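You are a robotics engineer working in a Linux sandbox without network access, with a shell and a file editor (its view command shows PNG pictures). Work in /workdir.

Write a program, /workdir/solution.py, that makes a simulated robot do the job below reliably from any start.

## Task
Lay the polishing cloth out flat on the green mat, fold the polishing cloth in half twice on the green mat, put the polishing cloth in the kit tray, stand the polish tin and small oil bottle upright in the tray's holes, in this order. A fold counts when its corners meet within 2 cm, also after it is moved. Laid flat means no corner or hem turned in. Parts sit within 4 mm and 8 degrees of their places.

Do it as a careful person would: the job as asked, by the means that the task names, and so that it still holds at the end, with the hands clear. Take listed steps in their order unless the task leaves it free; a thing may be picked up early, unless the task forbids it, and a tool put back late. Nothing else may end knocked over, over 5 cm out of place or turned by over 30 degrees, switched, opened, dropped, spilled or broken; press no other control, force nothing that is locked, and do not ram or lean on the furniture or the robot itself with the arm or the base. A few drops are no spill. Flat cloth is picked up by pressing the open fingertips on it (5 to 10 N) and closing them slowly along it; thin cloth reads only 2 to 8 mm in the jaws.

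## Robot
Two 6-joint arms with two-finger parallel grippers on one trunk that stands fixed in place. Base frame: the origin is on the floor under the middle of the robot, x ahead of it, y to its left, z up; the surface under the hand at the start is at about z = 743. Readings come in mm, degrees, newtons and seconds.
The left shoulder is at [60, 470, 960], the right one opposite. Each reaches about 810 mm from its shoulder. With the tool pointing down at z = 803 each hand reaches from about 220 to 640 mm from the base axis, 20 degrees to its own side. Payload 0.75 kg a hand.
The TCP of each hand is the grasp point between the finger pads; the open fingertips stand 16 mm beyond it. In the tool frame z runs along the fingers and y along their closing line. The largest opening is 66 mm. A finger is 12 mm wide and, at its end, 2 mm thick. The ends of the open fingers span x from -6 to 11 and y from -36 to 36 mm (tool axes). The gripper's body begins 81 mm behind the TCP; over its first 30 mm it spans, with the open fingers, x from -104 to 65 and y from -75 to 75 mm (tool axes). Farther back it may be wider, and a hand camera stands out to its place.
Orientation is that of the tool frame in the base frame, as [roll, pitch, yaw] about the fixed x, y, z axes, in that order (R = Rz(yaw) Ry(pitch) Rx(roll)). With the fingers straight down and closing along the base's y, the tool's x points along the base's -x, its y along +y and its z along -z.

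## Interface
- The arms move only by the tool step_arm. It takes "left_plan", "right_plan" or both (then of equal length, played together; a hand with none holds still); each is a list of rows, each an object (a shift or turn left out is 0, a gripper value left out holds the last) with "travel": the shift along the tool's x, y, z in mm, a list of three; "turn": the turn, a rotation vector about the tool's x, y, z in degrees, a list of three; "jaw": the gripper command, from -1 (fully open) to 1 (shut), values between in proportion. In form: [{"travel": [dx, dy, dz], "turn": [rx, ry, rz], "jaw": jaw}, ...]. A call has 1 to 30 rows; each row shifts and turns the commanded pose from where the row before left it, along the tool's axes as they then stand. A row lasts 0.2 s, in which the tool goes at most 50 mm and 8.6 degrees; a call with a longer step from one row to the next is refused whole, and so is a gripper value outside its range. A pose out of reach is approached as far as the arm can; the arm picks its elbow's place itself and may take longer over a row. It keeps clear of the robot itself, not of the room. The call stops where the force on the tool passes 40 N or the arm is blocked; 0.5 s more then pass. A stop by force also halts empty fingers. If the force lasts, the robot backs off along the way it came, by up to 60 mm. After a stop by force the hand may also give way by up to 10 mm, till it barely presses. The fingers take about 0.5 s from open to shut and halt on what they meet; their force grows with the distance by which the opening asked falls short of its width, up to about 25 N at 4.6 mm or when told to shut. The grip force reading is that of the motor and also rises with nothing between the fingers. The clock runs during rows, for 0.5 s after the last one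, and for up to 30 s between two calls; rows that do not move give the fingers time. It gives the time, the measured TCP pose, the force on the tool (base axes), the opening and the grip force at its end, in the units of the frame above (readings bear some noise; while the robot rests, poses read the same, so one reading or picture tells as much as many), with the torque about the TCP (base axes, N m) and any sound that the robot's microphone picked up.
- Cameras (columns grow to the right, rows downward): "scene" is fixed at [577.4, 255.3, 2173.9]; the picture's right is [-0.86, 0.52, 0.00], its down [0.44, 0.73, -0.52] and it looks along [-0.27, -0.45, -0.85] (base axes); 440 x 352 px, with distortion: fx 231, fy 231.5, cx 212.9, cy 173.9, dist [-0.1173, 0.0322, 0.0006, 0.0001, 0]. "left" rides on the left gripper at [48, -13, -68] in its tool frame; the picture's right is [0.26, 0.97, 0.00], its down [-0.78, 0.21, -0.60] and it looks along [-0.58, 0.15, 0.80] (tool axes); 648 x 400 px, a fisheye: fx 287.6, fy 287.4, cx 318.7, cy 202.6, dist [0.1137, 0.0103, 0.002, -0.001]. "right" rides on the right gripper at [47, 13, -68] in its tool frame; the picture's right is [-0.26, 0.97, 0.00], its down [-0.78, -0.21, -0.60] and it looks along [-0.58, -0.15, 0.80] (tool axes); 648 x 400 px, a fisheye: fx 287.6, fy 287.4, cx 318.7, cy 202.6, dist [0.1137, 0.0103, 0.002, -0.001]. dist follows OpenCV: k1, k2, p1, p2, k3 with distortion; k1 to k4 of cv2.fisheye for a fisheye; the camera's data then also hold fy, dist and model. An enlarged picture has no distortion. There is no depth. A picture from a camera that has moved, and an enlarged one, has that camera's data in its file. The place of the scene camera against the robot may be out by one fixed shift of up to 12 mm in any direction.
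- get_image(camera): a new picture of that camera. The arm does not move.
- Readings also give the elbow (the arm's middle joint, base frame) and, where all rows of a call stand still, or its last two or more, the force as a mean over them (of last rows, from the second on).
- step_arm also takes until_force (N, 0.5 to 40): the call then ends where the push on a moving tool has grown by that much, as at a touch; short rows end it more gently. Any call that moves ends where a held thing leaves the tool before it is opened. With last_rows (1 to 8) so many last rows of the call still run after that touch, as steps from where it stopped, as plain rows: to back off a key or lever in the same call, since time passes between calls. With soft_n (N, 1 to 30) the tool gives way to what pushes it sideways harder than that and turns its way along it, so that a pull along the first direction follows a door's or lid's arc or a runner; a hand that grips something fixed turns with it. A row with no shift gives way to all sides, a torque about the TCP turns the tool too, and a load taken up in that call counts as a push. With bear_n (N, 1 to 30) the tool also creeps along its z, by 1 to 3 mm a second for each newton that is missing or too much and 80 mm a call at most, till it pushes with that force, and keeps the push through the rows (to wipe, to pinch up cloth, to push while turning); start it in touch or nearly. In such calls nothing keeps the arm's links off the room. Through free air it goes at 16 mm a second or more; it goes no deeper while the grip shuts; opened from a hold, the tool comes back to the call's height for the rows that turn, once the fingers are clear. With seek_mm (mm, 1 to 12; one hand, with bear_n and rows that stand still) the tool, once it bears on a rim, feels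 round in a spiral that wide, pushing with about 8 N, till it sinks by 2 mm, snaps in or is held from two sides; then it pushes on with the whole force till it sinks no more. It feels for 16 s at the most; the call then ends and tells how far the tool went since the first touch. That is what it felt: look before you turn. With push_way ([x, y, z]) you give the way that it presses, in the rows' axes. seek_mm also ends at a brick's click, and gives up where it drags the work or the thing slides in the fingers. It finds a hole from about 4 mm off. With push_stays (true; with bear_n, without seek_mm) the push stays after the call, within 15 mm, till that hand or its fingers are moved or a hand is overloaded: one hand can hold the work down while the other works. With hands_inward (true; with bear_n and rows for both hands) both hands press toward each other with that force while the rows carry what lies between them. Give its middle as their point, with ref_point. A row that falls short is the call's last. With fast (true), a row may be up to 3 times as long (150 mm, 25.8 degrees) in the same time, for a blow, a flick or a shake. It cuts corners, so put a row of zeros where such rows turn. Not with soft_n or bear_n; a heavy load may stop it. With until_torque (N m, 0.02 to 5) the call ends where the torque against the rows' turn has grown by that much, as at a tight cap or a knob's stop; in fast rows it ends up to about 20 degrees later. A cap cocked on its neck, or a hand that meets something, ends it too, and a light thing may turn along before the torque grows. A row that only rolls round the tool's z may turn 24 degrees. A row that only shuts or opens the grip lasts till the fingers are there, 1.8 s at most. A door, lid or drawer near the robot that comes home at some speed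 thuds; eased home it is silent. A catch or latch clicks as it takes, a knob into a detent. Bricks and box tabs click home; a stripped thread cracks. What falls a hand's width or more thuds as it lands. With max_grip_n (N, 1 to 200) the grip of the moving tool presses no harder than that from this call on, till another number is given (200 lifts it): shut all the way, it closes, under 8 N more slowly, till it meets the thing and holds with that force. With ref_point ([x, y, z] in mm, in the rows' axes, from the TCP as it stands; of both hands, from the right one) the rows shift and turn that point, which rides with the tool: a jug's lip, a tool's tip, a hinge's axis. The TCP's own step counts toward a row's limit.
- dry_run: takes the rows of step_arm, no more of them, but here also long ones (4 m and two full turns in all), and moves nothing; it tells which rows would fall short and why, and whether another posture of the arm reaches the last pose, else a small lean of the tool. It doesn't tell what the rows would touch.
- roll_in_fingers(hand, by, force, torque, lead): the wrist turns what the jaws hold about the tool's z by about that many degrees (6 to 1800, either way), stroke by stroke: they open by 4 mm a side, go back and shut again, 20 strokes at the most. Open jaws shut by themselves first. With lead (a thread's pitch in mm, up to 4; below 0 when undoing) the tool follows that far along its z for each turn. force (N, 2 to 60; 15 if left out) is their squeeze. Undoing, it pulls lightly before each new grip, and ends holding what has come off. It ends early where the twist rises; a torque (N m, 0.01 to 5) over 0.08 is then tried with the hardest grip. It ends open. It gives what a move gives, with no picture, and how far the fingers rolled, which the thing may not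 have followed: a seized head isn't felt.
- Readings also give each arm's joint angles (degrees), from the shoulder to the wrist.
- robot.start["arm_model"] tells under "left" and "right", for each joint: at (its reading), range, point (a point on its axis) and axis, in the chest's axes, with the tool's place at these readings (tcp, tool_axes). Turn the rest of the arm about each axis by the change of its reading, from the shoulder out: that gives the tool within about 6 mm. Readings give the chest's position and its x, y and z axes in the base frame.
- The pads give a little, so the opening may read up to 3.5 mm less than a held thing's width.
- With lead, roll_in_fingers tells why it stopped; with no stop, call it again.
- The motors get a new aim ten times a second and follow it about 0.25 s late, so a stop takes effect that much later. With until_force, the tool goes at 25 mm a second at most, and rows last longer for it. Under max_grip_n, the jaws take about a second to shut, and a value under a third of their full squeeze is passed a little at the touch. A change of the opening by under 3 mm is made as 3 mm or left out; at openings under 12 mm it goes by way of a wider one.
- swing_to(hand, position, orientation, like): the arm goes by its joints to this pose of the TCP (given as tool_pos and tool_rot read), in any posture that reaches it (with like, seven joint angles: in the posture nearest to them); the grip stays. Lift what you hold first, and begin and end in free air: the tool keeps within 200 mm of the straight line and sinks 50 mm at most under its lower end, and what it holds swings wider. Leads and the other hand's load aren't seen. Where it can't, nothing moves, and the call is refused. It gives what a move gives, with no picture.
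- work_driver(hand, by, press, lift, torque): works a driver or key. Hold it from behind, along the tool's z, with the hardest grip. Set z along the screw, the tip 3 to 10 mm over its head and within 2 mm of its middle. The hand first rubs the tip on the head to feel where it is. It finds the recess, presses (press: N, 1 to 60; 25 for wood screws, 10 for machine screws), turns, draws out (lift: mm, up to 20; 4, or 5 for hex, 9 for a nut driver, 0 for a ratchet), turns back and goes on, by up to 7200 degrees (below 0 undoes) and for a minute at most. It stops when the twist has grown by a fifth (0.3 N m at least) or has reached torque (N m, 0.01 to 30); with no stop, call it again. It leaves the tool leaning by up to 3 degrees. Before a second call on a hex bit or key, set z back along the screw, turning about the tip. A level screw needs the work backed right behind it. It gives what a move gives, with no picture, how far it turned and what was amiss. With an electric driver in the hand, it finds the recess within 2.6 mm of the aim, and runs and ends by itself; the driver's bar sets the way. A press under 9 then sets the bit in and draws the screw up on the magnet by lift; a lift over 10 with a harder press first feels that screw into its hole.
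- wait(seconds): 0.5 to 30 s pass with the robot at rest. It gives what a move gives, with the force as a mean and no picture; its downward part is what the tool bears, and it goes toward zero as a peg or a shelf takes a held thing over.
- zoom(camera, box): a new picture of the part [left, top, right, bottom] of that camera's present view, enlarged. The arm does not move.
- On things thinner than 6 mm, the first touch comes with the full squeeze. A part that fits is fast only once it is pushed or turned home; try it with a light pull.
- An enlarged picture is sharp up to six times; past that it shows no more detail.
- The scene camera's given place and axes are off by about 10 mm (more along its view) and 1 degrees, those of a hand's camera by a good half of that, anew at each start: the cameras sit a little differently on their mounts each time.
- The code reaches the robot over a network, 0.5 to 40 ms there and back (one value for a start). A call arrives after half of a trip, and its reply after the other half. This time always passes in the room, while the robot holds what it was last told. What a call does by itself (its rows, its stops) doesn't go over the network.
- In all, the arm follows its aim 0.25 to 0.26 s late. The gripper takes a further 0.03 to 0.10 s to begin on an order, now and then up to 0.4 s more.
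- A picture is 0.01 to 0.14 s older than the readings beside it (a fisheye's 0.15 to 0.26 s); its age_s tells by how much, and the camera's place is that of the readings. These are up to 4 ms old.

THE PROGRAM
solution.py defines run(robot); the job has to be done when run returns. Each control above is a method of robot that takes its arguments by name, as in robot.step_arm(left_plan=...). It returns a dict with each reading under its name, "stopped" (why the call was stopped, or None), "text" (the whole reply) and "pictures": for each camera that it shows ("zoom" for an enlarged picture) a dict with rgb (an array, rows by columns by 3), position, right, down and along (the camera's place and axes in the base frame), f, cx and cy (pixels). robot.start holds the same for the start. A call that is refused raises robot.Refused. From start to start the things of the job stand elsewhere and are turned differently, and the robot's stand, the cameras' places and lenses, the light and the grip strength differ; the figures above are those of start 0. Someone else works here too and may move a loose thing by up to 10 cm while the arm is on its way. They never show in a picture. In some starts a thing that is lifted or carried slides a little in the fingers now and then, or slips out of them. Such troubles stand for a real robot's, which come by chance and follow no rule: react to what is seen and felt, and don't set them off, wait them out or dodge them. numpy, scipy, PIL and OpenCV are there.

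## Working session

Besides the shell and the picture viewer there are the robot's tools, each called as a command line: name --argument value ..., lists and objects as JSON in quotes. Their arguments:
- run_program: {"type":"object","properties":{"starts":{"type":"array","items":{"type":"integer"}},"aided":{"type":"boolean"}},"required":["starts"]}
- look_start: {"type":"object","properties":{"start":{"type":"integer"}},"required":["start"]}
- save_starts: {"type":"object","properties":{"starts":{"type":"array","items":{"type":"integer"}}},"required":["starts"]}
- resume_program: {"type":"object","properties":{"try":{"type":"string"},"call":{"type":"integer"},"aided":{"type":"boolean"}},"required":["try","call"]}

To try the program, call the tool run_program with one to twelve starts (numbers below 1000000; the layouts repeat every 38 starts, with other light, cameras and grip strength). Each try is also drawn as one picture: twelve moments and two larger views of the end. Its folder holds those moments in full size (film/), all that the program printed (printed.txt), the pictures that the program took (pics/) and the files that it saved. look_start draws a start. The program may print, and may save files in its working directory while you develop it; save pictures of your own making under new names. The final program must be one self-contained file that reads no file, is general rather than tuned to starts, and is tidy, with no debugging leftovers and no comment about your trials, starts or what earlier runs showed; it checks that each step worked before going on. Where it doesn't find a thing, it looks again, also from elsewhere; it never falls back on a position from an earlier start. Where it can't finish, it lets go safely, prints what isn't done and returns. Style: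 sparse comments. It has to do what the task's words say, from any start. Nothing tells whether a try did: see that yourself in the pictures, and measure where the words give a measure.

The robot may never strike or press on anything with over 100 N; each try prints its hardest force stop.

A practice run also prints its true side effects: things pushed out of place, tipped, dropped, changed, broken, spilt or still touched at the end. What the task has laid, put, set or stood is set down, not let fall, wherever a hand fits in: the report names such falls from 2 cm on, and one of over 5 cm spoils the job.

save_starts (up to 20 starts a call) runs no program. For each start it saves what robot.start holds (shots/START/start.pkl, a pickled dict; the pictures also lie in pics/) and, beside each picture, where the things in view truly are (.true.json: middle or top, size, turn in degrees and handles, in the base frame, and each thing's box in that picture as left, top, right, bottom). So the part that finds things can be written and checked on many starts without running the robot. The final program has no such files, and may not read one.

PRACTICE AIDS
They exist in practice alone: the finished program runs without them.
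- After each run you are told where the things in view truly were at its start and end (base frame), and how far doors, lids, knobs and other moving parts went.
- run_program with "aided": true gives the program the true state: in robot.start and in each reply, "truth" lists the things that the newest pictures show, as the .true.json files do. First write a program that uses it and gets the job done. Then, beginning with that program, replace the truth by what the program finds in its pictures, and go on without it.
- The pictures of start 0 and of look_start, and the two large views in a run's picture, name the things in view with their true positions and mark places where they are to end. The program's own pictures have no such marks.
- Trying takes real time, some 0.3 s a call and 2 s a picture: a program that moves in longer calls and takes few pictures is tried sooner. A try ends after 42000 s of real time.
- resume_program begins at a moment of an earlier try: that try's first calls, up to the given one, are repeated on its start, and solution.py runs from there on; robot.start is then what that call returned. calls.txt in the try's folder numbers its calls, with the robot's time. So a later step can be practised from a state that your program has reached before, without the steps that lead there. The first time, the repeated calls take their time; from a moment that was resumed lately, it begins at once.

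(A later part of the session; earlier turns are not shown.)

resume_program --try "102_start25" --call 450 --aided true

```text
start 25: the program ran to its end; ended at 776 s after 56 calls; force stops 0; side effects: none; picture: runs/104_start25/film.png
truly, at the start (base frame, mm): polishing cloth middle [459.0, 85.0, 756.0], its own corners [[372.0, 138.0, 744.0], [453.0, 63.0, 744.0], [587.0, 59.0, 749.0], [372.0, 69.0, 744.0]], 25% lying open; green mat top [493.0, 81.0, 743.0], turned -90.0 degrees; kit tray top [414.0, -304.0, 745.0], turned -90.0 degrees; polish tin middle [329.0, 388.0, 754.0], turned 165.0 degrees; small oil bottle middle [512.0, 371.0, 777.0], turned 117.0 degrees
truly, at the end (base frame, mm): polishing cloth middle [375.0, 27.0, 747.0], its own corners [[294.0, 184.0, 751.0], [296.0, 187.0, 745.0], [299.0, -134.0, 745.0], [313.0, -121.0, 764.0]], 49% lying open; green mat top [493.0, 81.0, 743.0], turned -90.0 degrees; kit tray top [414.0, -304.0, 745.0], turned -90.0 degrees; polish tin middle [329.0, 388.0, 754.0], turned 165.0 degrees; small oil bottle middle [512.0, 371.0, 777.0], turned 117.0 degrees
true 1 seen -2 [324. 325. 323. 326.] [3. 1. 2. 3.] u0.56
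-6.5 6.1 0.2 -1.1 before L [10. -5. 21.] R [38. 12. 13.] aim [16.   8.8] [29.2 -1. ]
strip side -1 L [-2. -3.  6.] R [14. 13. 19.] [ 2. 21.  8.  2.] [-48.6  27. ]
506
```

resume_program --try "103_start37" --call 469 --aided true

```text
start 37: the program ran to its end; ended at 831 s after 96 calls; force stops 0; side effects: none; picture: runs/105_start37/film.png
truly, at the start (base frame, mm): polishing cloth middle [438.0, -98.0, 761.0], its own corners [[413.0, -5.0, 744.0], [465.0, -107.0, 744.0], [529.0, -173.0, 744.0], [341.0, -104.0, 744.0]], 25% lying open; green mat top [443.0, -19.0, 743.0], turned -90.0 degrees; kit tray top [364.0, -404.0, 745.0], turned -90.0 degrees; polish tin middle [418.0, 273.0, 754.0], turned -32.0 degrees; small oil bottle middle [529.0, 269.0, 777.0], turned 78.0 degrees; kit tray middle [403.0, -404.0, 755.0], turned -90.0 degrees
truly, at the end (base frame, mm): polishing cloth middle [410.0, -39.0, 745.0], its own corners [[330.0, -198.0, 754.0], [330.0, 121.0, 749.0], [329.0, 122.0, 744.0], [332.0, -201.0, 744.0]], 50% lying open; green mat top [443.0, -19.0, 743.0], turned -90.0 degrees; kit tray top [364.0, -404.0, 745.0], turned -90.0 degrees; polish tin middle [418.0, 273.0, 754.0], turned -32.0 degrees; small oil bottle middle [529.0, 269.0, 777.0], turned 78.0 degrees; kit tray middle [403.0, -404.0, 755.0], turned -90.0 degrees
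true -4 seen -1 [313. 326. 324. 325.] [1. 1. 8. 1.] u0.62
-4.0 -7.7 -4.3 -8.8 -1.3 -6.7 -1.6 -6.6 before L [ 0. -2.  7.] R [ 1. 10. 11.] aim [ 1.6 -1.3] [ 2.5 -0.2]
strip side 1 L [ 1. -1.  5.] R [-2.  3. 10.] [ 1. 11.  6.  1.] [-19.4 -39.7]
565
```

```bash
cd /workdir && wc -l src/*.py && cat build.sh exp.sh && ls runs | tail -5 && cat dev/e31.py && cat dev/e23.py
```

```text
  152 src/a_geometry.py
  185 src/b_arm.py
  172 src/c_view.py
  357 src/d_rig.py
  198 src/e_clothsight.py
  483 src/f_cloth.py
  107 src/g_kitsight.py
  178 src/h_kit.py
 1832 total
#!/bin/bash
# joins the parts into dev/full.py
cd /workdir
python3 - <<'P'
import glob
open('dev/full.py','w').write('\n\n'.join(open(f).read() for f in sorted(glob.glob('src/*.py'))))
P
python3 -m py_compile dev/full.py
#!/bin/bash
# exp.sh file: solution.py = parts + hooks + experiment
cd /workdir; ./build.sh && cat dev/full.py dev/hook.py $1 > solution.py && python3 -m py_compile solution.py
101_start11
102_start25
103_start37
104_start25
105_start37
def dg(C): return norm(C[0]-C[2])-norm(C[1]-C[3])
def tdg(P):
    T=SPY.truth(); o=[np.argmin(norm(T[:,:2]-c)) for c in P.corners]; T=T[o]; print('true %.0f seen %.0f'%(dg(T[:,:2]),dg(P.corners)),norm(T-np.roll(T,1,0)).round(),T[:,2],'u%.2f'%P.unevenness); return o
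def strip(W,o):
    P=W.survey(); T=SPY.truth()[o]; print('strip side',W.side,'L',(T[2]-T[3]),'R',(T[1]-T[0]),T[:,2],P.centre-W.rig.front); checkpoint(W.rig,'strip',P=P); print(SPY.n); return P
_log=log
def log(*a):
    _log(*a)
    if a[0] in('shorts',): print(a[1],end=' ')
CK=['102_start25/ck_450.pkl','103_start37/ck_469.pkl']
_sm=ClothWork.smooth
def sm(s,c,w):
    SPY.get_image(camera='scene'); T=SPY.truth()[O]; print('before L',T[2]-T[3],'R',T[1]-T[0],'aim',c['left']-T[3,:2],c['right']-T[0,:2]); _sm(s,c,w)
ClothWork.smooth=sm
@guarded
def run(robot):
    global SNAP,O
    SNAP=False; k=run_no()-104
    rig=begin(robot,CK[k%2]); W=ClothWork(rig); SPY.get_image(camera='scene'); P=SPY.extra['P']; O=tdg(P)
    W.PITCH=35; W.EAR=[28,50][k//2]
    W.attempt(W.fold_over,P); strip(W,O)
@guarded
def run(robot):
    global SNAP
    SNAP=False
    rig=begin(robot); rig.calibrate(); K=KitWork(rig); K.locate(TIN,BOTTLE); K.locate_tray(); W=ClothWork(rig); W.TRIES=10; bite=HEM
    for cycle in range(3):
        P=W.spread(bite); checkpoint(rig,'flat',P=P); bite=HEM
        if not W.attempt(W.fold_over,P): continue
        P=W.survey(); checkpoint(rig,'strip',P=P); bite=TOP_LAYER
        if not W.attempt(W.fold_hanging,P): continue
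        P=W.survey(); m=W.side; k=np.argmax(P.corners@heading(65*m)); c=P.corners[k]+8*(P.inward[k]+P.inward[k-1]); h=HANDS[int(m<0)]; rig.withdraw([OTHER[h]])
        peek(rig,h,P.centre,-60*m,12,290,125); peek(rig,h,c,-70*m,55); peek(rig,h,c,-85*m,66,180); rig.withdraw()
        if cycle!=1: K.locate_tray()
        checkpoint(rig,'packet',P=P,tray=K.tray)
        if cycle!=1 and P.area<.32*CLOTH**2 and W.attempt(W.pack,P,K.tray):
            well=apply(K.tray,WELL); P=Patch([ClothMap(rig.inspect('right',box_of(well,WELL_HALF)),well)]); checkpoint(rig,'packed',P=P,tray=K.tray)
            c=P.corners[np.argmax(P.corners@[-m,1])]-[-8*m,8]; peek(rig,'right',c,0,15,220)
            if cycle==0: W.attempt(W.unpack,P,K.tray); bite=HEM
```

```bash
cd /workdir && cat src/f_cloth.py
```

```text
# ---------------------------------------------------------------- handling the cloth

# a pinch: how far its middle lies inside the edge, the jaws' gap before and after, and the force on the mat
Bite = collections.namedtuple("Bite", "depth gap hold press")
HEM = Bite(2.5, 20.0, 0.0, 7.0)
TOP_LAYER = Bite(20.0, 30.0, 0.0, 4.0)
TWO_LAYERS = Bite(13.0, 60.0, 5.2, 3.5)
ALL_LAYERS = Bite(9.0, 46.0, 0.0, 10.0)


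def bar_poses(rows, grips):
    """Poses of hands that hold the ends of a line; rows: x, y, z, bearing, length, pitch."""
    rows = np.reshape(rows, (-1, 6))
    turns = rot_z(rows[:, 3]) @ turn_about(0, rows[:, 5])
    return {hand: frame(rows[:, :3] + SIDE[hand] * rows[:, 4:5] / 2 * turns[:, :, 0], turns @ grips[hand])
            for hand in HANDS}


class ClothWork:
    """Looks at the cloth, spreads it, folds it and packs it."""

    TRIES = 16
    # how far from a corner its hem is pinched
    EAR = 28.0
    # how far aside the first fold is laid, since the bottom layer falls back as the second one is laid down
    LEAD = 0.0
    PITCH = 10
    # the way of a hem that is folded over and drawn taut: distance short of the other hem, height, share of an advance
    ARC = [(162, 162, 1), (135, 135, 1.3), (90, 92, 1.2), (50, 50, 0.7), (24, 26, 0.25), (12, 12, 0), (-6, 12, 0)]
    # the way of a crease that is laid down: distance from its place, height
    DESCENT = [(205, 180), (195, 160), (135, 125), (38, 30), (0, 11)]

    def __init__(self, rig):
        self.rig = rig
        self.arms = rig.arms
        self.extent = box_of((0, 0), MAT_HALF - 40)
        self.side = 1 if rig.front[1] > 0 else -1
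        self.place = self.best_place()

    def survey(self):
        """The cloth as both hands see it."""
        rig = self.rig
        for spare in (2, 1, 0):
            poses = {hand: arm.home for hand, arm in self.arms.items()}
            for hand in ("right", "left", "right"):
                pose = rig.lookout(hand, self.extent, partner=poses[OTHER[hand]])
                poses[hand] = poses[hand] if pose is None else pose
            rig.swing(poses, dict.fromkeys(HANDS, FULL_GAP))
            views = {hand: rig.look(hand) for hand in HANDS}
            centre = self.extent.mean(0)
            sheets = {hand: ClothMap(view, centre) for hand, view in views.items()}
            if min(sheet.area for sheet in sheets.values()) < 3000:
                self.extent = box_of(centre / 2, MAT_HALF + 60)
                continue
            aimed, self.extent = self.extent, hull_of(Patch(list(sheets.values())).ring, 15)
            missed = max(rig.hidden(hand, poses[hand][None], self.extent, self.arms[OTHER[hand]].goal) for hand in HANDS)
            if missed == 0 or norm(hull_of(aimed, 0) - self.extent).mean() < 25 or not spare:
                return Patch([ClothMap(rig.zoom(hand, views[hand], hull_of(sheet.points(), 25)), centre)
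                              for hand, sheet in sheets.items()])
        raise Failure("the polishing cloth was not found")

    def pinch_options(self, hand, point, inward, turn=0.0, tilt=None):
        """The poses for a pinch at a point with the jaws closing along inward, and their costs.

        The wrist is to have room for a turn afterwards. With a tilt asked for, the jaws keep square and level."""
        arm, yaw = self.arms[hand], bearing(inward) - 90
        skew, roll, leeway = (30, 1.5, 45) if tilt is None else (0, 0, 15)
        flips, skews, tilts = (a.ravel() for a in np.meshgrid([1, -1], np.arange(-skew, skew + 1, 10), np.arange(-42, 43, 6)))
        yaws = yaw + 90 * (1 - flips) + skews
        points = point + 4 * np.sign(tilts)[:, None] * heading(yaws)
        poses = frame(np.c_[points, 1 + 6 * np.abs(np.sin(np.radians(tilts)))],
                      rot_vec(at(roll * heading(yaw), 0)) @ rot_z(yaws) @ rot_y(180 - tilts))
        twists = wrap(yaws - arm.outward(point)) + np.c_[[0, turn + arm.outward(point) + SIDE[hand] * 55]]
        spare = arm.high[1] - arm.solve(poses)[:, 1]
        costs = ((flips * tilts - (tilt or 0)) / leeway) ** 2 + (skews / 35) ** 2 + ((twists / 160) ** 8).sum(0)
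        costs += (np.maximum(12 - spare, 0) / 16) ** 2
        ok = self.rig.clear_above(hand, poses) & (spare > 1.5)
        return poses[ok], costs[ok]

    def pair_option(self, aims):
        """The cost and the poses of the best pinch by both hands."""
        poses, costs = zip(*(self.pinch_options(hand, *aims[hand]) for hand in HANDS))
        left, right = (self.arms[hand].solve(T) for hand, T in zip(HANDS, poses))
        total = np.where(self.rig.apart({"left": left[:, None], "right": right}) > 10, np.add.outer(*costs), np.inf)
        if not np.isfinite(total).any():
            return np.inf, None
        return total.min(), {hand: T[i] for hand, T, i in zip(HANDS, poses, np.unravel_index(total.argmin(), total.shape))}

    def pinch(self, poses, edges, ways, bite):
        """Presses the open fingertips on hems and closes them, so that each hand holds some cloth.

        Each hand has a point of its edge and the way inward, or a corner and also the way along the hem.
        A hand that fails tries again with a deeper bite."""
        rig, empty, gap = self.rig, dict(poses), bite.gap

        def above(height):
            return {hand: shifted(T, height * UP) for hand, T in empty.items()}

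        rig.withdraw([hand for hand in HANDS if hand not in poses])
        rig.swing(above(65), dict.fromkeys(poses, gap))
        for deeper, roll in ((0, 0), (1, 3), (3, -3), (5, 1)):
            gap += deeper
            for hand, pose in empty.items():
                edge, inward = self.find_edge(hand, edges[hand], ways[hand]), ways[hand][0]
                options = frame(pose[:3, 3] + at(edge - edges[hand] + deeper / 2 * inward, 0),
                                rot_vec(at(-roll * perp(inward), 0)) @ pose[:3, :3] @ rot_y([0, 4, -4, 8, -8]))
                margins = self.arms[hand].margin(shifted(options, at(4 * inward, 0)))
                if margins.max() < -1:
                    raise Failure("a hem was out of reach")
                empty[hand], edges[hand] = options[np.argmax(np.minimum(margins, 2))], edge
            rig.move(above(16), 70, dict.fromkeys(empty, gap), rest=1, close=True)
            rig.trim(empty)
            rig.move(above(0), 30, close=True)
            self.scoop(empty, ways, gap, bite.hold, bite.press)
            empty = {hand: T for hand, T in empty.items() if self.arms[hand].gap < 0.9}
            if not empty:
                break
            rig.move({hand: shifted(self.arms[hand].target, -12 * UP) for hand in empty}, 50, close=True)
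            rig.jaws(empty, [14, gap])
            rig.move({hand: [above(12)[hand], above(55)[hand]] for hand in empty}, 80, close=True)
        if empty or not self.holding(poses):
            raise Failure("the fingers did not take the cloth")

    def scoop(self, poses, ways, gap, hold, press):
        """Closes the jaws on the mat with the inner fingers all but standing still, and lifts the hands a little."""
        rig, share = self.rig, np.arange(1, 13) / 12
        strides = {hand: at(0.4 * gap * T[:2, 1] * np.round(T[:2, 1] @ ways[hand][0]), 0) for hand, T in poses.items()}
        joints = {hand: self.arms[hand].solve(np.array([shifted(T, k * strides[hand]) for k in share])) for hand, T in poses.items()}
        rig.jaws(poses, [gap] * 2, [press / 2, press])
        rig.follow(joints, dict.fromkeys(poses, gap + (hold - gap) * share[1::2].repeat(2)), press)
        rig.jaws(poses, [hold] * 3, [press, press, 0])
        rig.move({hand: shifted(T, strides[hand] + 20 * UP) for hand, T in poses.items()}, 60, close=True)

    def rub(self, ways, gaps):
        """Presses the fingertips on the cloth and takes them through these poses and gaps."""
        rig = self.rig

        def above(height, row=0):
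            return {hand: shifted(way[row], height * UP) for hand, way in ways.items()}

        rig.swing(above(50), dict.fromkeys(ways, gaps[0]))
        rig.move(above(16), 70, rest=1, close=True)
        rig.trim(ways)
        rig.move(above(0), 30, close=True)
        rig.jaws(ways, [gaps[0]] * 2, [2.5, 5])
        rig.follow({hand: self.arms[hand].solve(way) for hand, way in ways.items()}, dict.fromkeys(ways, gaps), 5)
        rig.move(above(50, -1), 70, close=True)

    def stroke(self, poses, ends, inwards):
        """Pins the cloth with the inner fingertips, smooths it out with the outer ones, and presses these on the ends."""
        ways, gaps, rolls = {}, np.r_[10:65:6, 64, 64, 64, 64], np.r_[8:3.2:10j, 3.2, 0.5, 0.5, 0.5]
        for hand, T in poses.items():
            sense = np.sign(T[:2, 1] @ inwards[hand])
            turns = rot_vec(np.outer(sense * rolls, at(perp(T[:2, 1]), 0))) @ T[:3, :3]
            pin = at(ends[hand] + sense * (gaps[-1] + 7) * T[:2, 1], T[2, 3])
            ways[hand] = frame(pin - sense * 0.55 * gaps[:, None] * turns[:, :, 1], turns)
        self.rub(ways, gaps)

    def stretch(self, patch):
        """Draws the ends of the open cloth's shorter diagonal apart, and toward their places on the mat."""
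        corners = dict(zip(HANDS, sorted(patch.corners[int(patch.skew > 0)::2], key=lambda corner: -corner[1])))
        gain, aims, slides = abs(patch.skew) / 2 + 7, {}, {}
        for hand, corner in corners.items():
            half = (corner - corners[OTHER[hand]]) / 2
            slides[hand] = np.clip(self.place + norm(half) * unit(np.sign(half)) - corner, -30, 30) + gain * unit(half)
            aims[hand] = corner - 45 * unit(half) + slides[hand] / 2, perp(unit(half))
        _, poses = self.pair_option(aims)
        if poses:
            self.rub({hand: np.array([shifted(T, at(share * slides[hand], 0)) for share in np.r_[-0.5:0.5:7j, 0.5]])
                      for hand, T in poses.items()}, np.full(8, 20))

    def smooth(self, corners, ways):
        """Strokes out the kinks that pinches leave beside two corners."""
        for ear, slant in ((self.EAR, 0), (7, 0.6)):
            ends = {hand: corners[hand] + ear * ways[hand][1] for hand in HANDS}
            inwards = {hand: unit([1, slant] @ ways[hand]) for hand in HANDS}
            _, poses = self.pair_option({hand: (ends[hand] + 36 * inwards[hand], inwards[hand]) for hand in HANDS})
            if poses:
                self.stroke(poses, ends, inwards)

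    def find_edge(self, hand, guess, ways):
        """The hem or corner below a hand, where its own camera shows it; else the guess."""
        sheet = ClothMap(self.rig.look(hand), guess)
        corner = sheet.corner(guess, ways, 20) if len(ways) == 2 else None
        guess = guess if corner is None else corner
        return guess + (sheet.border(guess + 24 * sum(ways[1:]), ways[0], 20) or 0) * ways[0]

    def holding(self, hands=HANDS):
        return all(0.3 < self.arms[hand].gap < 15 for hand in hands)

    def carry(self, ways, speed, ease=True):
        """Takes the hands, with the cloth in them, along their ideal ways."""
        poses = self.rig.steer(ways)
        for _ in range(5):
            stop = self.rig.move(poses, speed, ease=ease)
            # the robot also reports a loss where cloth merely settles in the jaws
            if "left the tool" not in stop or not self.holding(ways):
                break
            done = np.argmin(sum(norm((T - self.arms[hand].pose)[:, :3, 3]) for hand, T in poses.items()))
            poses = {hand: T[done:] for hand, T in poses.items()}
        if stop or not self.holding(ways):
            raise Failure("the cloth slipped, or an arm was stopped")

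    def attempt(self, step, *arguments):
        """Runs a step and leaves the hands free, whatever comes of it; tells whether it worked."""
        try:
            step(*arguments)
            return True
        except Failure as failure:
            print("Trying again:", failure)
            return False
        finally:
            self.let_down()

    def let_down(self):
        """Draws what the hands still hold out on the mat, and frees them."""
        holders = [hand for hand in HANDS if self.holding([hand])]
        shut = [hand for hand in HANDS if hand not in holders and self.arms[hand].gap < 15]
        if shut:
            self.rig.jaws(shut, [HEM.gap])
        if holders:
            self.rig.withdraw([hand for hand in HANDS if hand not in holders])
            points = np.array([self.arms[hand].target[:3, 3] for hand in holders])
            middle = points.mean(0)
            end = self.place + [np.ptp(points[:, 0]) / 2 - 90, 170 * np.mean([SIDE[hand] for hand in holders])]
            shift = at((end - middle[:2]) * min(middle[2] / 250, 1), 15 - middle[2])
            with contextlib.suppress(Failure):
                self.carry({hand: shifted(self.arms[hand].target, shift) for hand in holders}, 120)
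            self.release(holders, -np.eye(2)[0] * (middle[2] > 50))
        if holders or shut:
            self.extent = box_of((0, 0), MAT_HALF - 40)

    def release(self, hands, onward):
        """Opens the jaws, keeping the lower fingertip at its height, and draws them off the cloth."""
        rig = self.rig
        poses = {hand: self.arms[hand].target for hand in hands}
        gaps = np.array([14, 20, 26, 26, 26])
        rig.follow({hand: self.arms[hand].solve(np.array([shifted(T, at(onward * gap / 5, 1 + gap / 2 * abs(T[2, 1]))) for gap in gaps]))
                    for hand, T in poses.items()}, dict.fromkeys(hands, gaps))
        rig.move(rig.steer({hand: [shifted(self.arms[hand].target, at(26 * onward, z)) for z in (3, 60)] for hand in hands}), 70, close=True)

    def best_place(self):
        """The place on the mat for the open cloth's middle from which the hands best take its far corners."""
        free, wanted = MAT_HALF - CLOTH / 2 - [12, 16], self.rig.front - [15, 22 * self.side]

        def cost(place):
            options = [self.pinch_options(hand, place + [CLOTH / 2 + slack, SIDE[hand] * (CLOTH / 2 - self.EAR)], heading(180))
                       for hand in HANDS for slack in (-4, 8)]
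            return norm(place - wanted) / 100 + min(sum(costs.min(initial=5) for _, costs in options), 9)

        return min(np.clip(wanted, -free, free) + np.outer(np.arange(0, 90, 15), [0, -self.side]), key=cost)

    @property
    def bar(self):
        """The line between the hands, as a row for bar_poses."""
        left, right = (self.arms[hand].target[:3, 3] for hand in HANDS)
        return np.r_[(left + right) / 2, 90 + wrap(bearing(left - right) - 90), norm(left - right), 0]

    def hem_pinch(self, views, shunned, bite, flip):
        """The pinch of the best stretch of hem at both ends, how the hands sit on it, and its length.

        With flip, the cloth is to come down on its other face."""
        choices = []
        for spots in views:
            first, last, length, worth = spots.runs()
            fresh = np.prod([1 - 0.6 * (norm(spots.points - p) < 15) for p in [(1e3, 1e3), *shunned]], 0)
            ease = {hand: fresh * np.interp(norm(spots.points - arm.root), [590, 660, 715], [1, 0.85, 0])
                    for hand, arm in self.arms.items()}
            for sense, ends in ((1, (first, last)), (-1, (last, first)))[int(flip):]:
                turns = wrap(90 - bearing(spots.points[ends[0]] - spots.points[ends[1]]))
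                score = worth * ease["left"][ends[0]] * ease["right"][ends[1]] * np.interp(np.abs(turns), [0, 95, 120], [1, 0.85, 0])
                for _ in range(5):
                    k = np.argmax(score)
                    holds = {hand: spots.hold(i[k], sense * SIDE[hand]) for hand, i in zip(HANDS, ends)}
                    choices.append((score[k], sense, holds, length[k]))
                    score = score * (np.abs(first - first[k]) + np.abs(last - last[k]) > 8)
        for score, sense, holds, length in sorted(choices, key=lambda choice: -choice[0]):
            edges, ways = ({hand: hold[k] for hand, hold in holds.items()} for k in (0, 1))
            yaws = {hand: bearing(sense * perp(ways[hand][0])) for hand in HANDS}
            cost, poses = self.pair_option({
                hand: (edges[hand] + [bite.depth, self.EAR][:len(ways[hand])] @ ways[hand], ways[hand][0], wrap(90 - yaw))
                for hand, yaw in yaws.items()})
            if cost < 2.5 and score > 0.02:
                return (poses, edges, ways, bite), {hand: rot_z(-yaws[hand]) @ T[:3, :3] for hand, T in poses.items()}, length
        return None

    def lay_out(self, pinch, grips, length):
        """Hangs the cloth by a hem, draws that taut, and lays the cloth down toward the robot."""
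        self.pinch(*pinch)
        end = self.place - [CLOTH / 2 - 16, 0]
        first, span = self.bar, max(min(length, 270) - 20, self.bar[4] - 10)
        aside = max(abs(end[1] - arm.root[1]) for arm in self.arms.values()) - span / 2
        reach = np.sqrt(np.interp(span, [120, 250], [720, 755]) ** 2 - aside ** 2)
        start = np.array([min(end[0] + 410, self.arms["left"].root[0] + reach), end[1]])
        top = np.r_[start, CLOTH + 35, 90, span, 0]
        share = np.linspace(0, 1, 9)[1:, None] ** [1.8, 1, 0.7, 1, 1, 1]
        self.carry(bar_poses(first + share * (top - first), grips), 150)
        taut = span
        while span < taut + 10 and span < 400:
            span += 22
            self.carry(bar_poses([*top[:4], span, 0], grips), 60, False)
            taut = norm((self.arms["left"].pose - self.arms["right"].pose)[:3, 3])
        hang = np.hypot(CLOTH, CLOTH - min(taut + 20, CLOTH)) + max(taut - CLOTH, 0) / 2
        way = [(start[0] - 5, min(hang + 5, top[2]), 0), (start[0] - 100, hang - 45, 0), (end[0] + 55, 32, -35), (end[0], 11, -35)]
        self.carry(bar_poses([(x, end[1], z, 90, taut + 2, pitch) for x, z, pitch in way], grips), 110)
        self.release(HANDS, np.array([-1.0, 0.0]))
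        self.extent = box_of(self.place, [CLOTH / 2 + 15] * 2)

    def corner_pinch(self, views, shunned):
        """The best pinch by one hand, at a corner if there is one."""
        choices = []
        for spots, (hand, arm) in itertools.product(views, self.arms.items()):
            score = (0.02 + spots.grade) * (0.3 + ndimage.maximum_filter1d(spots.corner, 11, mode="wrap"))
            score *= np.prod([1 - 0.6 * (norm(spots.points - p) < 15) for p in [(1e3, 1e3), *shunned]], 0)
            score *= np.interp(norm(spots.points - arm.root), [400, 590, 700], [1, 0.9, 0])
            for i in np.argsort(-score)[:12:4]:
                poses, costs = self.pinch_options(hand, spots.points[i] + HEM.depth * spots.inward[i], spots.inward[i])
                if len(poses):
                    choices.append((score[i], hand, poses[np.argmin(costs)], spots.points[i], spots.inward[[i]]))
        if not choices:
            raise Failure("the polishing cloth is out of reach")
        return max(choices, key=lambda choice: choice[0])[1:]

    def trail(self, hand, pose, edge, ways, bite):
        """Hangs the cloth from one hand and draws it out along the mat, to bring other hems to light."""
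        arm = self.arms[hand]
        self.pinch({hand: pose}, {hand: edge}, {hand: ways}, bite)
        points = [at(edge, 250), at(arm.root + 700 * unit(self.place + [40, 0] - arm.root), 440),
                  at(self.place + [-90, SIDE[hand] * 150], 75)]
        self.carry({hand: [hand_pose(p, arm.outward(p)) for p in points]}, 150)

    def unpack(self, patch, tray):
        """Takes the cloth out of the tray again, by its top layer."""
        corner = np.argmax(patch.hemmed + np.roll(patch.hemmed, 1))
        point = patch.centre + 0.55 * (patch.corners[corner] - patch.centre)
        inside = np.clip((apply(np.linalg.inv(tray), at(point, 0)) - WELL)[:2], 50 - WELL_HALF, WELL_HALF - 50)
        point = apply(tray, WELL + at(inside, TRAY_FLOOR + 5))
        hand = self.rig.nearer(point)
        yaw = self.arms[hand].outward(point)
        with self.rig.touching("tray"):
            self.trail(hand, hand_pose(point, yaw), point[:2], heading([yaw + 90]), TOP_LAYER)

    def neaten(self, patch):
        """Smooths the corners of the open cloth and pulls it square; returns it as it then lies."""
        for way in (heading(0), heading(180)):
            self.attempt(self.smooth, *patch.hem_ends(way))
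        for _ in range(3):
            if self.misfit(patch) > 0.7:
                self.attempt(self.stretch, patch)
            patch = self.survey()
            if self.misfit(patch) < 1 or patch.unevenness > 1.5:
                break
        return patch

    def misfit(self, patch):
        """Below 1 if the open cloth lies square and in its place."""
        return max(abs(patch.skew) / 6, (np.abs(patch.corners - self.place).max() - CLOTH / 2) / 12)

    def spread(self, bite):
        """Works the cloth till it lies flat on the mat, beginning with this bite."""
        shunned, areas = [], []
        for attempt in range(self.TRIES):
            patch = self.survey()
            is_open = patch.area > 0.93 * CLOTH ** 2 and patch.unevenness < 3
            patch = self.neaten(patch) if is_open else patch
            flat = patch.unevenness < 1 + 0.03 * attempt
            if flat and (np.abs(patch.ring) < MAT_HALF + 3).all():
                return patch
            views = [Spots(*patch.sheets), Spots(*patch.sheets[::-1])]
            areas.append(patch.area / CLOTH ** 2)
            stuck = len(areas) > 2 and max(areas[-2:]) < min(areas[-3] + 0.04, 0.75)
            plan = None if stuck else self.hem_pinch(views, shunned, bite, is_open and not flat)
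            if plan is None:
                plan = self.corner_pinch(views, shunned)
                self.attempt(self.trail, *plan, HEM)
                areas, shunned = [], [*shunned, plan[2]]
            elif self.attempt(self.lay_out, *plan):
                shunned = []
            else:
                areas, shunned = [], [*shunned, *plan[0][1].values()]
            bite = HEM
        raise Failure("the polishing cloth could not be laid flat")

    def corners_pinch(self, patch):
        """The pinch of the open cloth's far corners, or else of its near ones."""
        for way in (heading(0), heading(180)):
            corners, ways = patch.hem_ends(way)
            _, poses = self.pair_option({hand: (corners[hand] + [HEM.depth, self.EAR] @ ways[hand], ways[hand][0]) for hand in HANDS})
            if poses:
                return poses, corners, ways
        raise Failure("the corners of the polishing cloth are out of reach")

    def fold_over(self, patch):
        """Takes two corners and lays them on the other two.

        The layers do not slide on each other, so the hem is tried till it comes out even when taut."""
        rig = self.rig
        poses, corners, ways = self.corners_pinch(patch)
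        self.pinch(poses, corners, ways, HEM)
        first, sense = self.bar, np.sign(ways["left"][0, 0])
        grips = {hand: rot_z(-first[3]) @ T[:3, :3] for hand, T in poses.items()}
        aside = sense * ((first[:2] - np.mean(list(corners.values()), 0)) @ heading(first[3]) - self.side * self.LEAD)
        width = patch.sides[np.argmin(sense * patch.inward[:, 0])]
        middle = np.clip(rig.front + [5, -42 * self.side], [110, 175] - MAT_HALF, MAT_HALF - [110, 175])
        planned = middle + [sense * CLOTH / 4, 0], sense * heading(0)
        advances = np.zeros(2)

        def fold(end, onward, arc, *pace):
            rows = [(*end + aside * perp(onward) - short * onward, z, bearing(sense * perp(onward)), first[4] + 3, sense * self.PITCH * (z < 200))
                    for short, z, _ in arc]
            shifts = np.outer(np.array(arc)[:, 2], at(onward, 0))
            self.carry({hand: shifted(T, advance * shifts) for (hand, T), advance in zip(bar_poses(rows, grips).items(), advances)}, *pace)

        for tolerance in (4, 5, 6, np.inf):
            fold(*planned, [(153, 232, 0)], 100)
            end, onward = fit_end([ClothMap(rig.look(hand), middle) for hand in HANDS], *planned, width)
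            fold(end, onward, self.ARC, 90)
            taut = np.array([self.arms[hand].pose[:2, 3] for hand in HANDS])
            fold(end, onward, [(24, 26, 0)], 60, False)
            borders = [ClothMap(rig.look(hand), end).border(point + 10 * onward, -onward, 40) for hand, point in zip(HANDS, taut)]
            if None in borders:
                raise Failure("the cloth's other end was not seen")
            shorts = 1.5 - np.array(borders)
            hem = taut + np.outer(shorts + 8.5, onward)
            end, onward = end + ((hem.mean(0) - end) @ onward) * onward, sense * perp(unit(hem[1] - hem[0]))
            if np.abs(shorts).max() < tolerance:
                break
            advances = np.clip(advances + 2 * shorts, -30, 45)
            fold(end, onward, [(135, 135, 0)], 120)
        rig.trim(HANDS)
        fold(end, onward, [(10, 9, 0)], 40, False)
        self.release(HANDS, 0.1 * onward)
        ways = {hand: np.array([-onward, -sense * SIDE[hand] * perp(onward)]) for hand in HANDS}
        self.smooth({hand: end - width / 2 * ways[hand][1] for hand in HANDS}, ways)
        self.extent = box_of(end - CLOTH / 4 * onward, [CLOTH / 4 + 20, CLOTH / 2 + 20])

    def fold_hanging(self, patch):
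        """Lifts the cloth by the ends of the crease, so that the halves hang side by side, and lays them down."""
        side = np.argmax(self.side * patch.inward[:, 1])
        lengthwise = perp(unit(patch.inward[side - 1] - patch.inward[side - 3]))
        edges, ways = ({hand: values[side - 2 + SIDE[hand]] for hand in HANDS} for values in (patch.middles, patch.inward[:, None]))
        _, poses = self.pair_option({hand: (edges[hand] + TWO_LAYERS.depth * ways[hand][0],
                                            lengthwise, -90 * self.side, self.side * 24 + SIDE[hand] * 12) for hand in HANDS})
        if not poses:
            raise Failure("the middle of the folded cloth is out of reach")
        self.pinch(poses, edges, ways, TWO_LAYERS)
        first = self.bar
        grips = {hand: rot_z(-first[3]) @ T[:3, :3] for hand, T in poses.items()}
        centre, turn = self.rig.front + [10, -35 * self.side], 20 * self.side
        rows = [(*centre + (short - CLOTH / 4 + 16) * heading(turn), z, 90 + turn, first[4] + 1, -35) for short, z in self.DESCENT]
        for row in ((*first[:2], 185, *first[3:]), rows[0]):
            self.carry(bar_poses(row, grips), 90)
            self.rig.pause(1.0)
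        self.carry(bar_poses(rows[1:], grips), 60)
        self.release(HANDS, -1.5 * heading(turn))
        self.extent = box_of(centre, [CLOTH / 4 + 30] * 2)

    def pack(self, patch, tray):
        """Draws the folded cloth by the middle of its last fold over the tray's rim into the well."""
        rig, well = self.rig, apply(tray, WELL)[:2]
        hand = rig.nearer(well)
        side = np.argmax(patch.inward[:, 0])
        edge, inward = patch.middles[side], patch.inward[side]
        poses, costs = self.pinch_options(hand, edge + ALL_LAYERS.depth * inward, inward, 90, 0)
        if not len(poses):
            raise Failure("the folded cloth is out of reach")
        self.pinch({hand: poses[np.argmin(costs)]}, {hand: edge}, {hand: inward[None]}, ALL_LAYERS)
        grip = rot_z(-bearing(-inward)) @ self.arms[hand].target[:3, :3]
        across = tray[:2, 1] * np.sign(tray[:2, 1] @ (well - patch.centre))
        bends = np.array([patch.centre, patch.centre - 70 * inward, well - 0.85 * norm(well - patch.centre) * across, well - 120 * across, well])
        track = BPoly(bends[:, None], [0, 1])
        share = np.linspace(0, 1, 12)[1:]
        ahead = unit(track(share, 1))
        points = track(share) + (norm(edge - patch.centre) - 24) * ahead
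        runs, marks = (points - points[-1]) @ across, [-450, -255, -175, -60, 0]
        heights = np.interp(runs, marks, [30, 57, 105, 100, TRAY_FLOOR + 16])
        # with the fingertips leading, the layers stay equally taut
        pitches = np.interp(runs, marks, [-15, -35, -35, -35, -15])
        with rig.touching("tray"):
            try:
                self.carry({hand: frame(np.c_[points, heights], rot_z(bearing(ahead)) @ rot_y(pitches) @ grip)}, 120)
            finally:
                self.release([hand], 0.4 * across)
```

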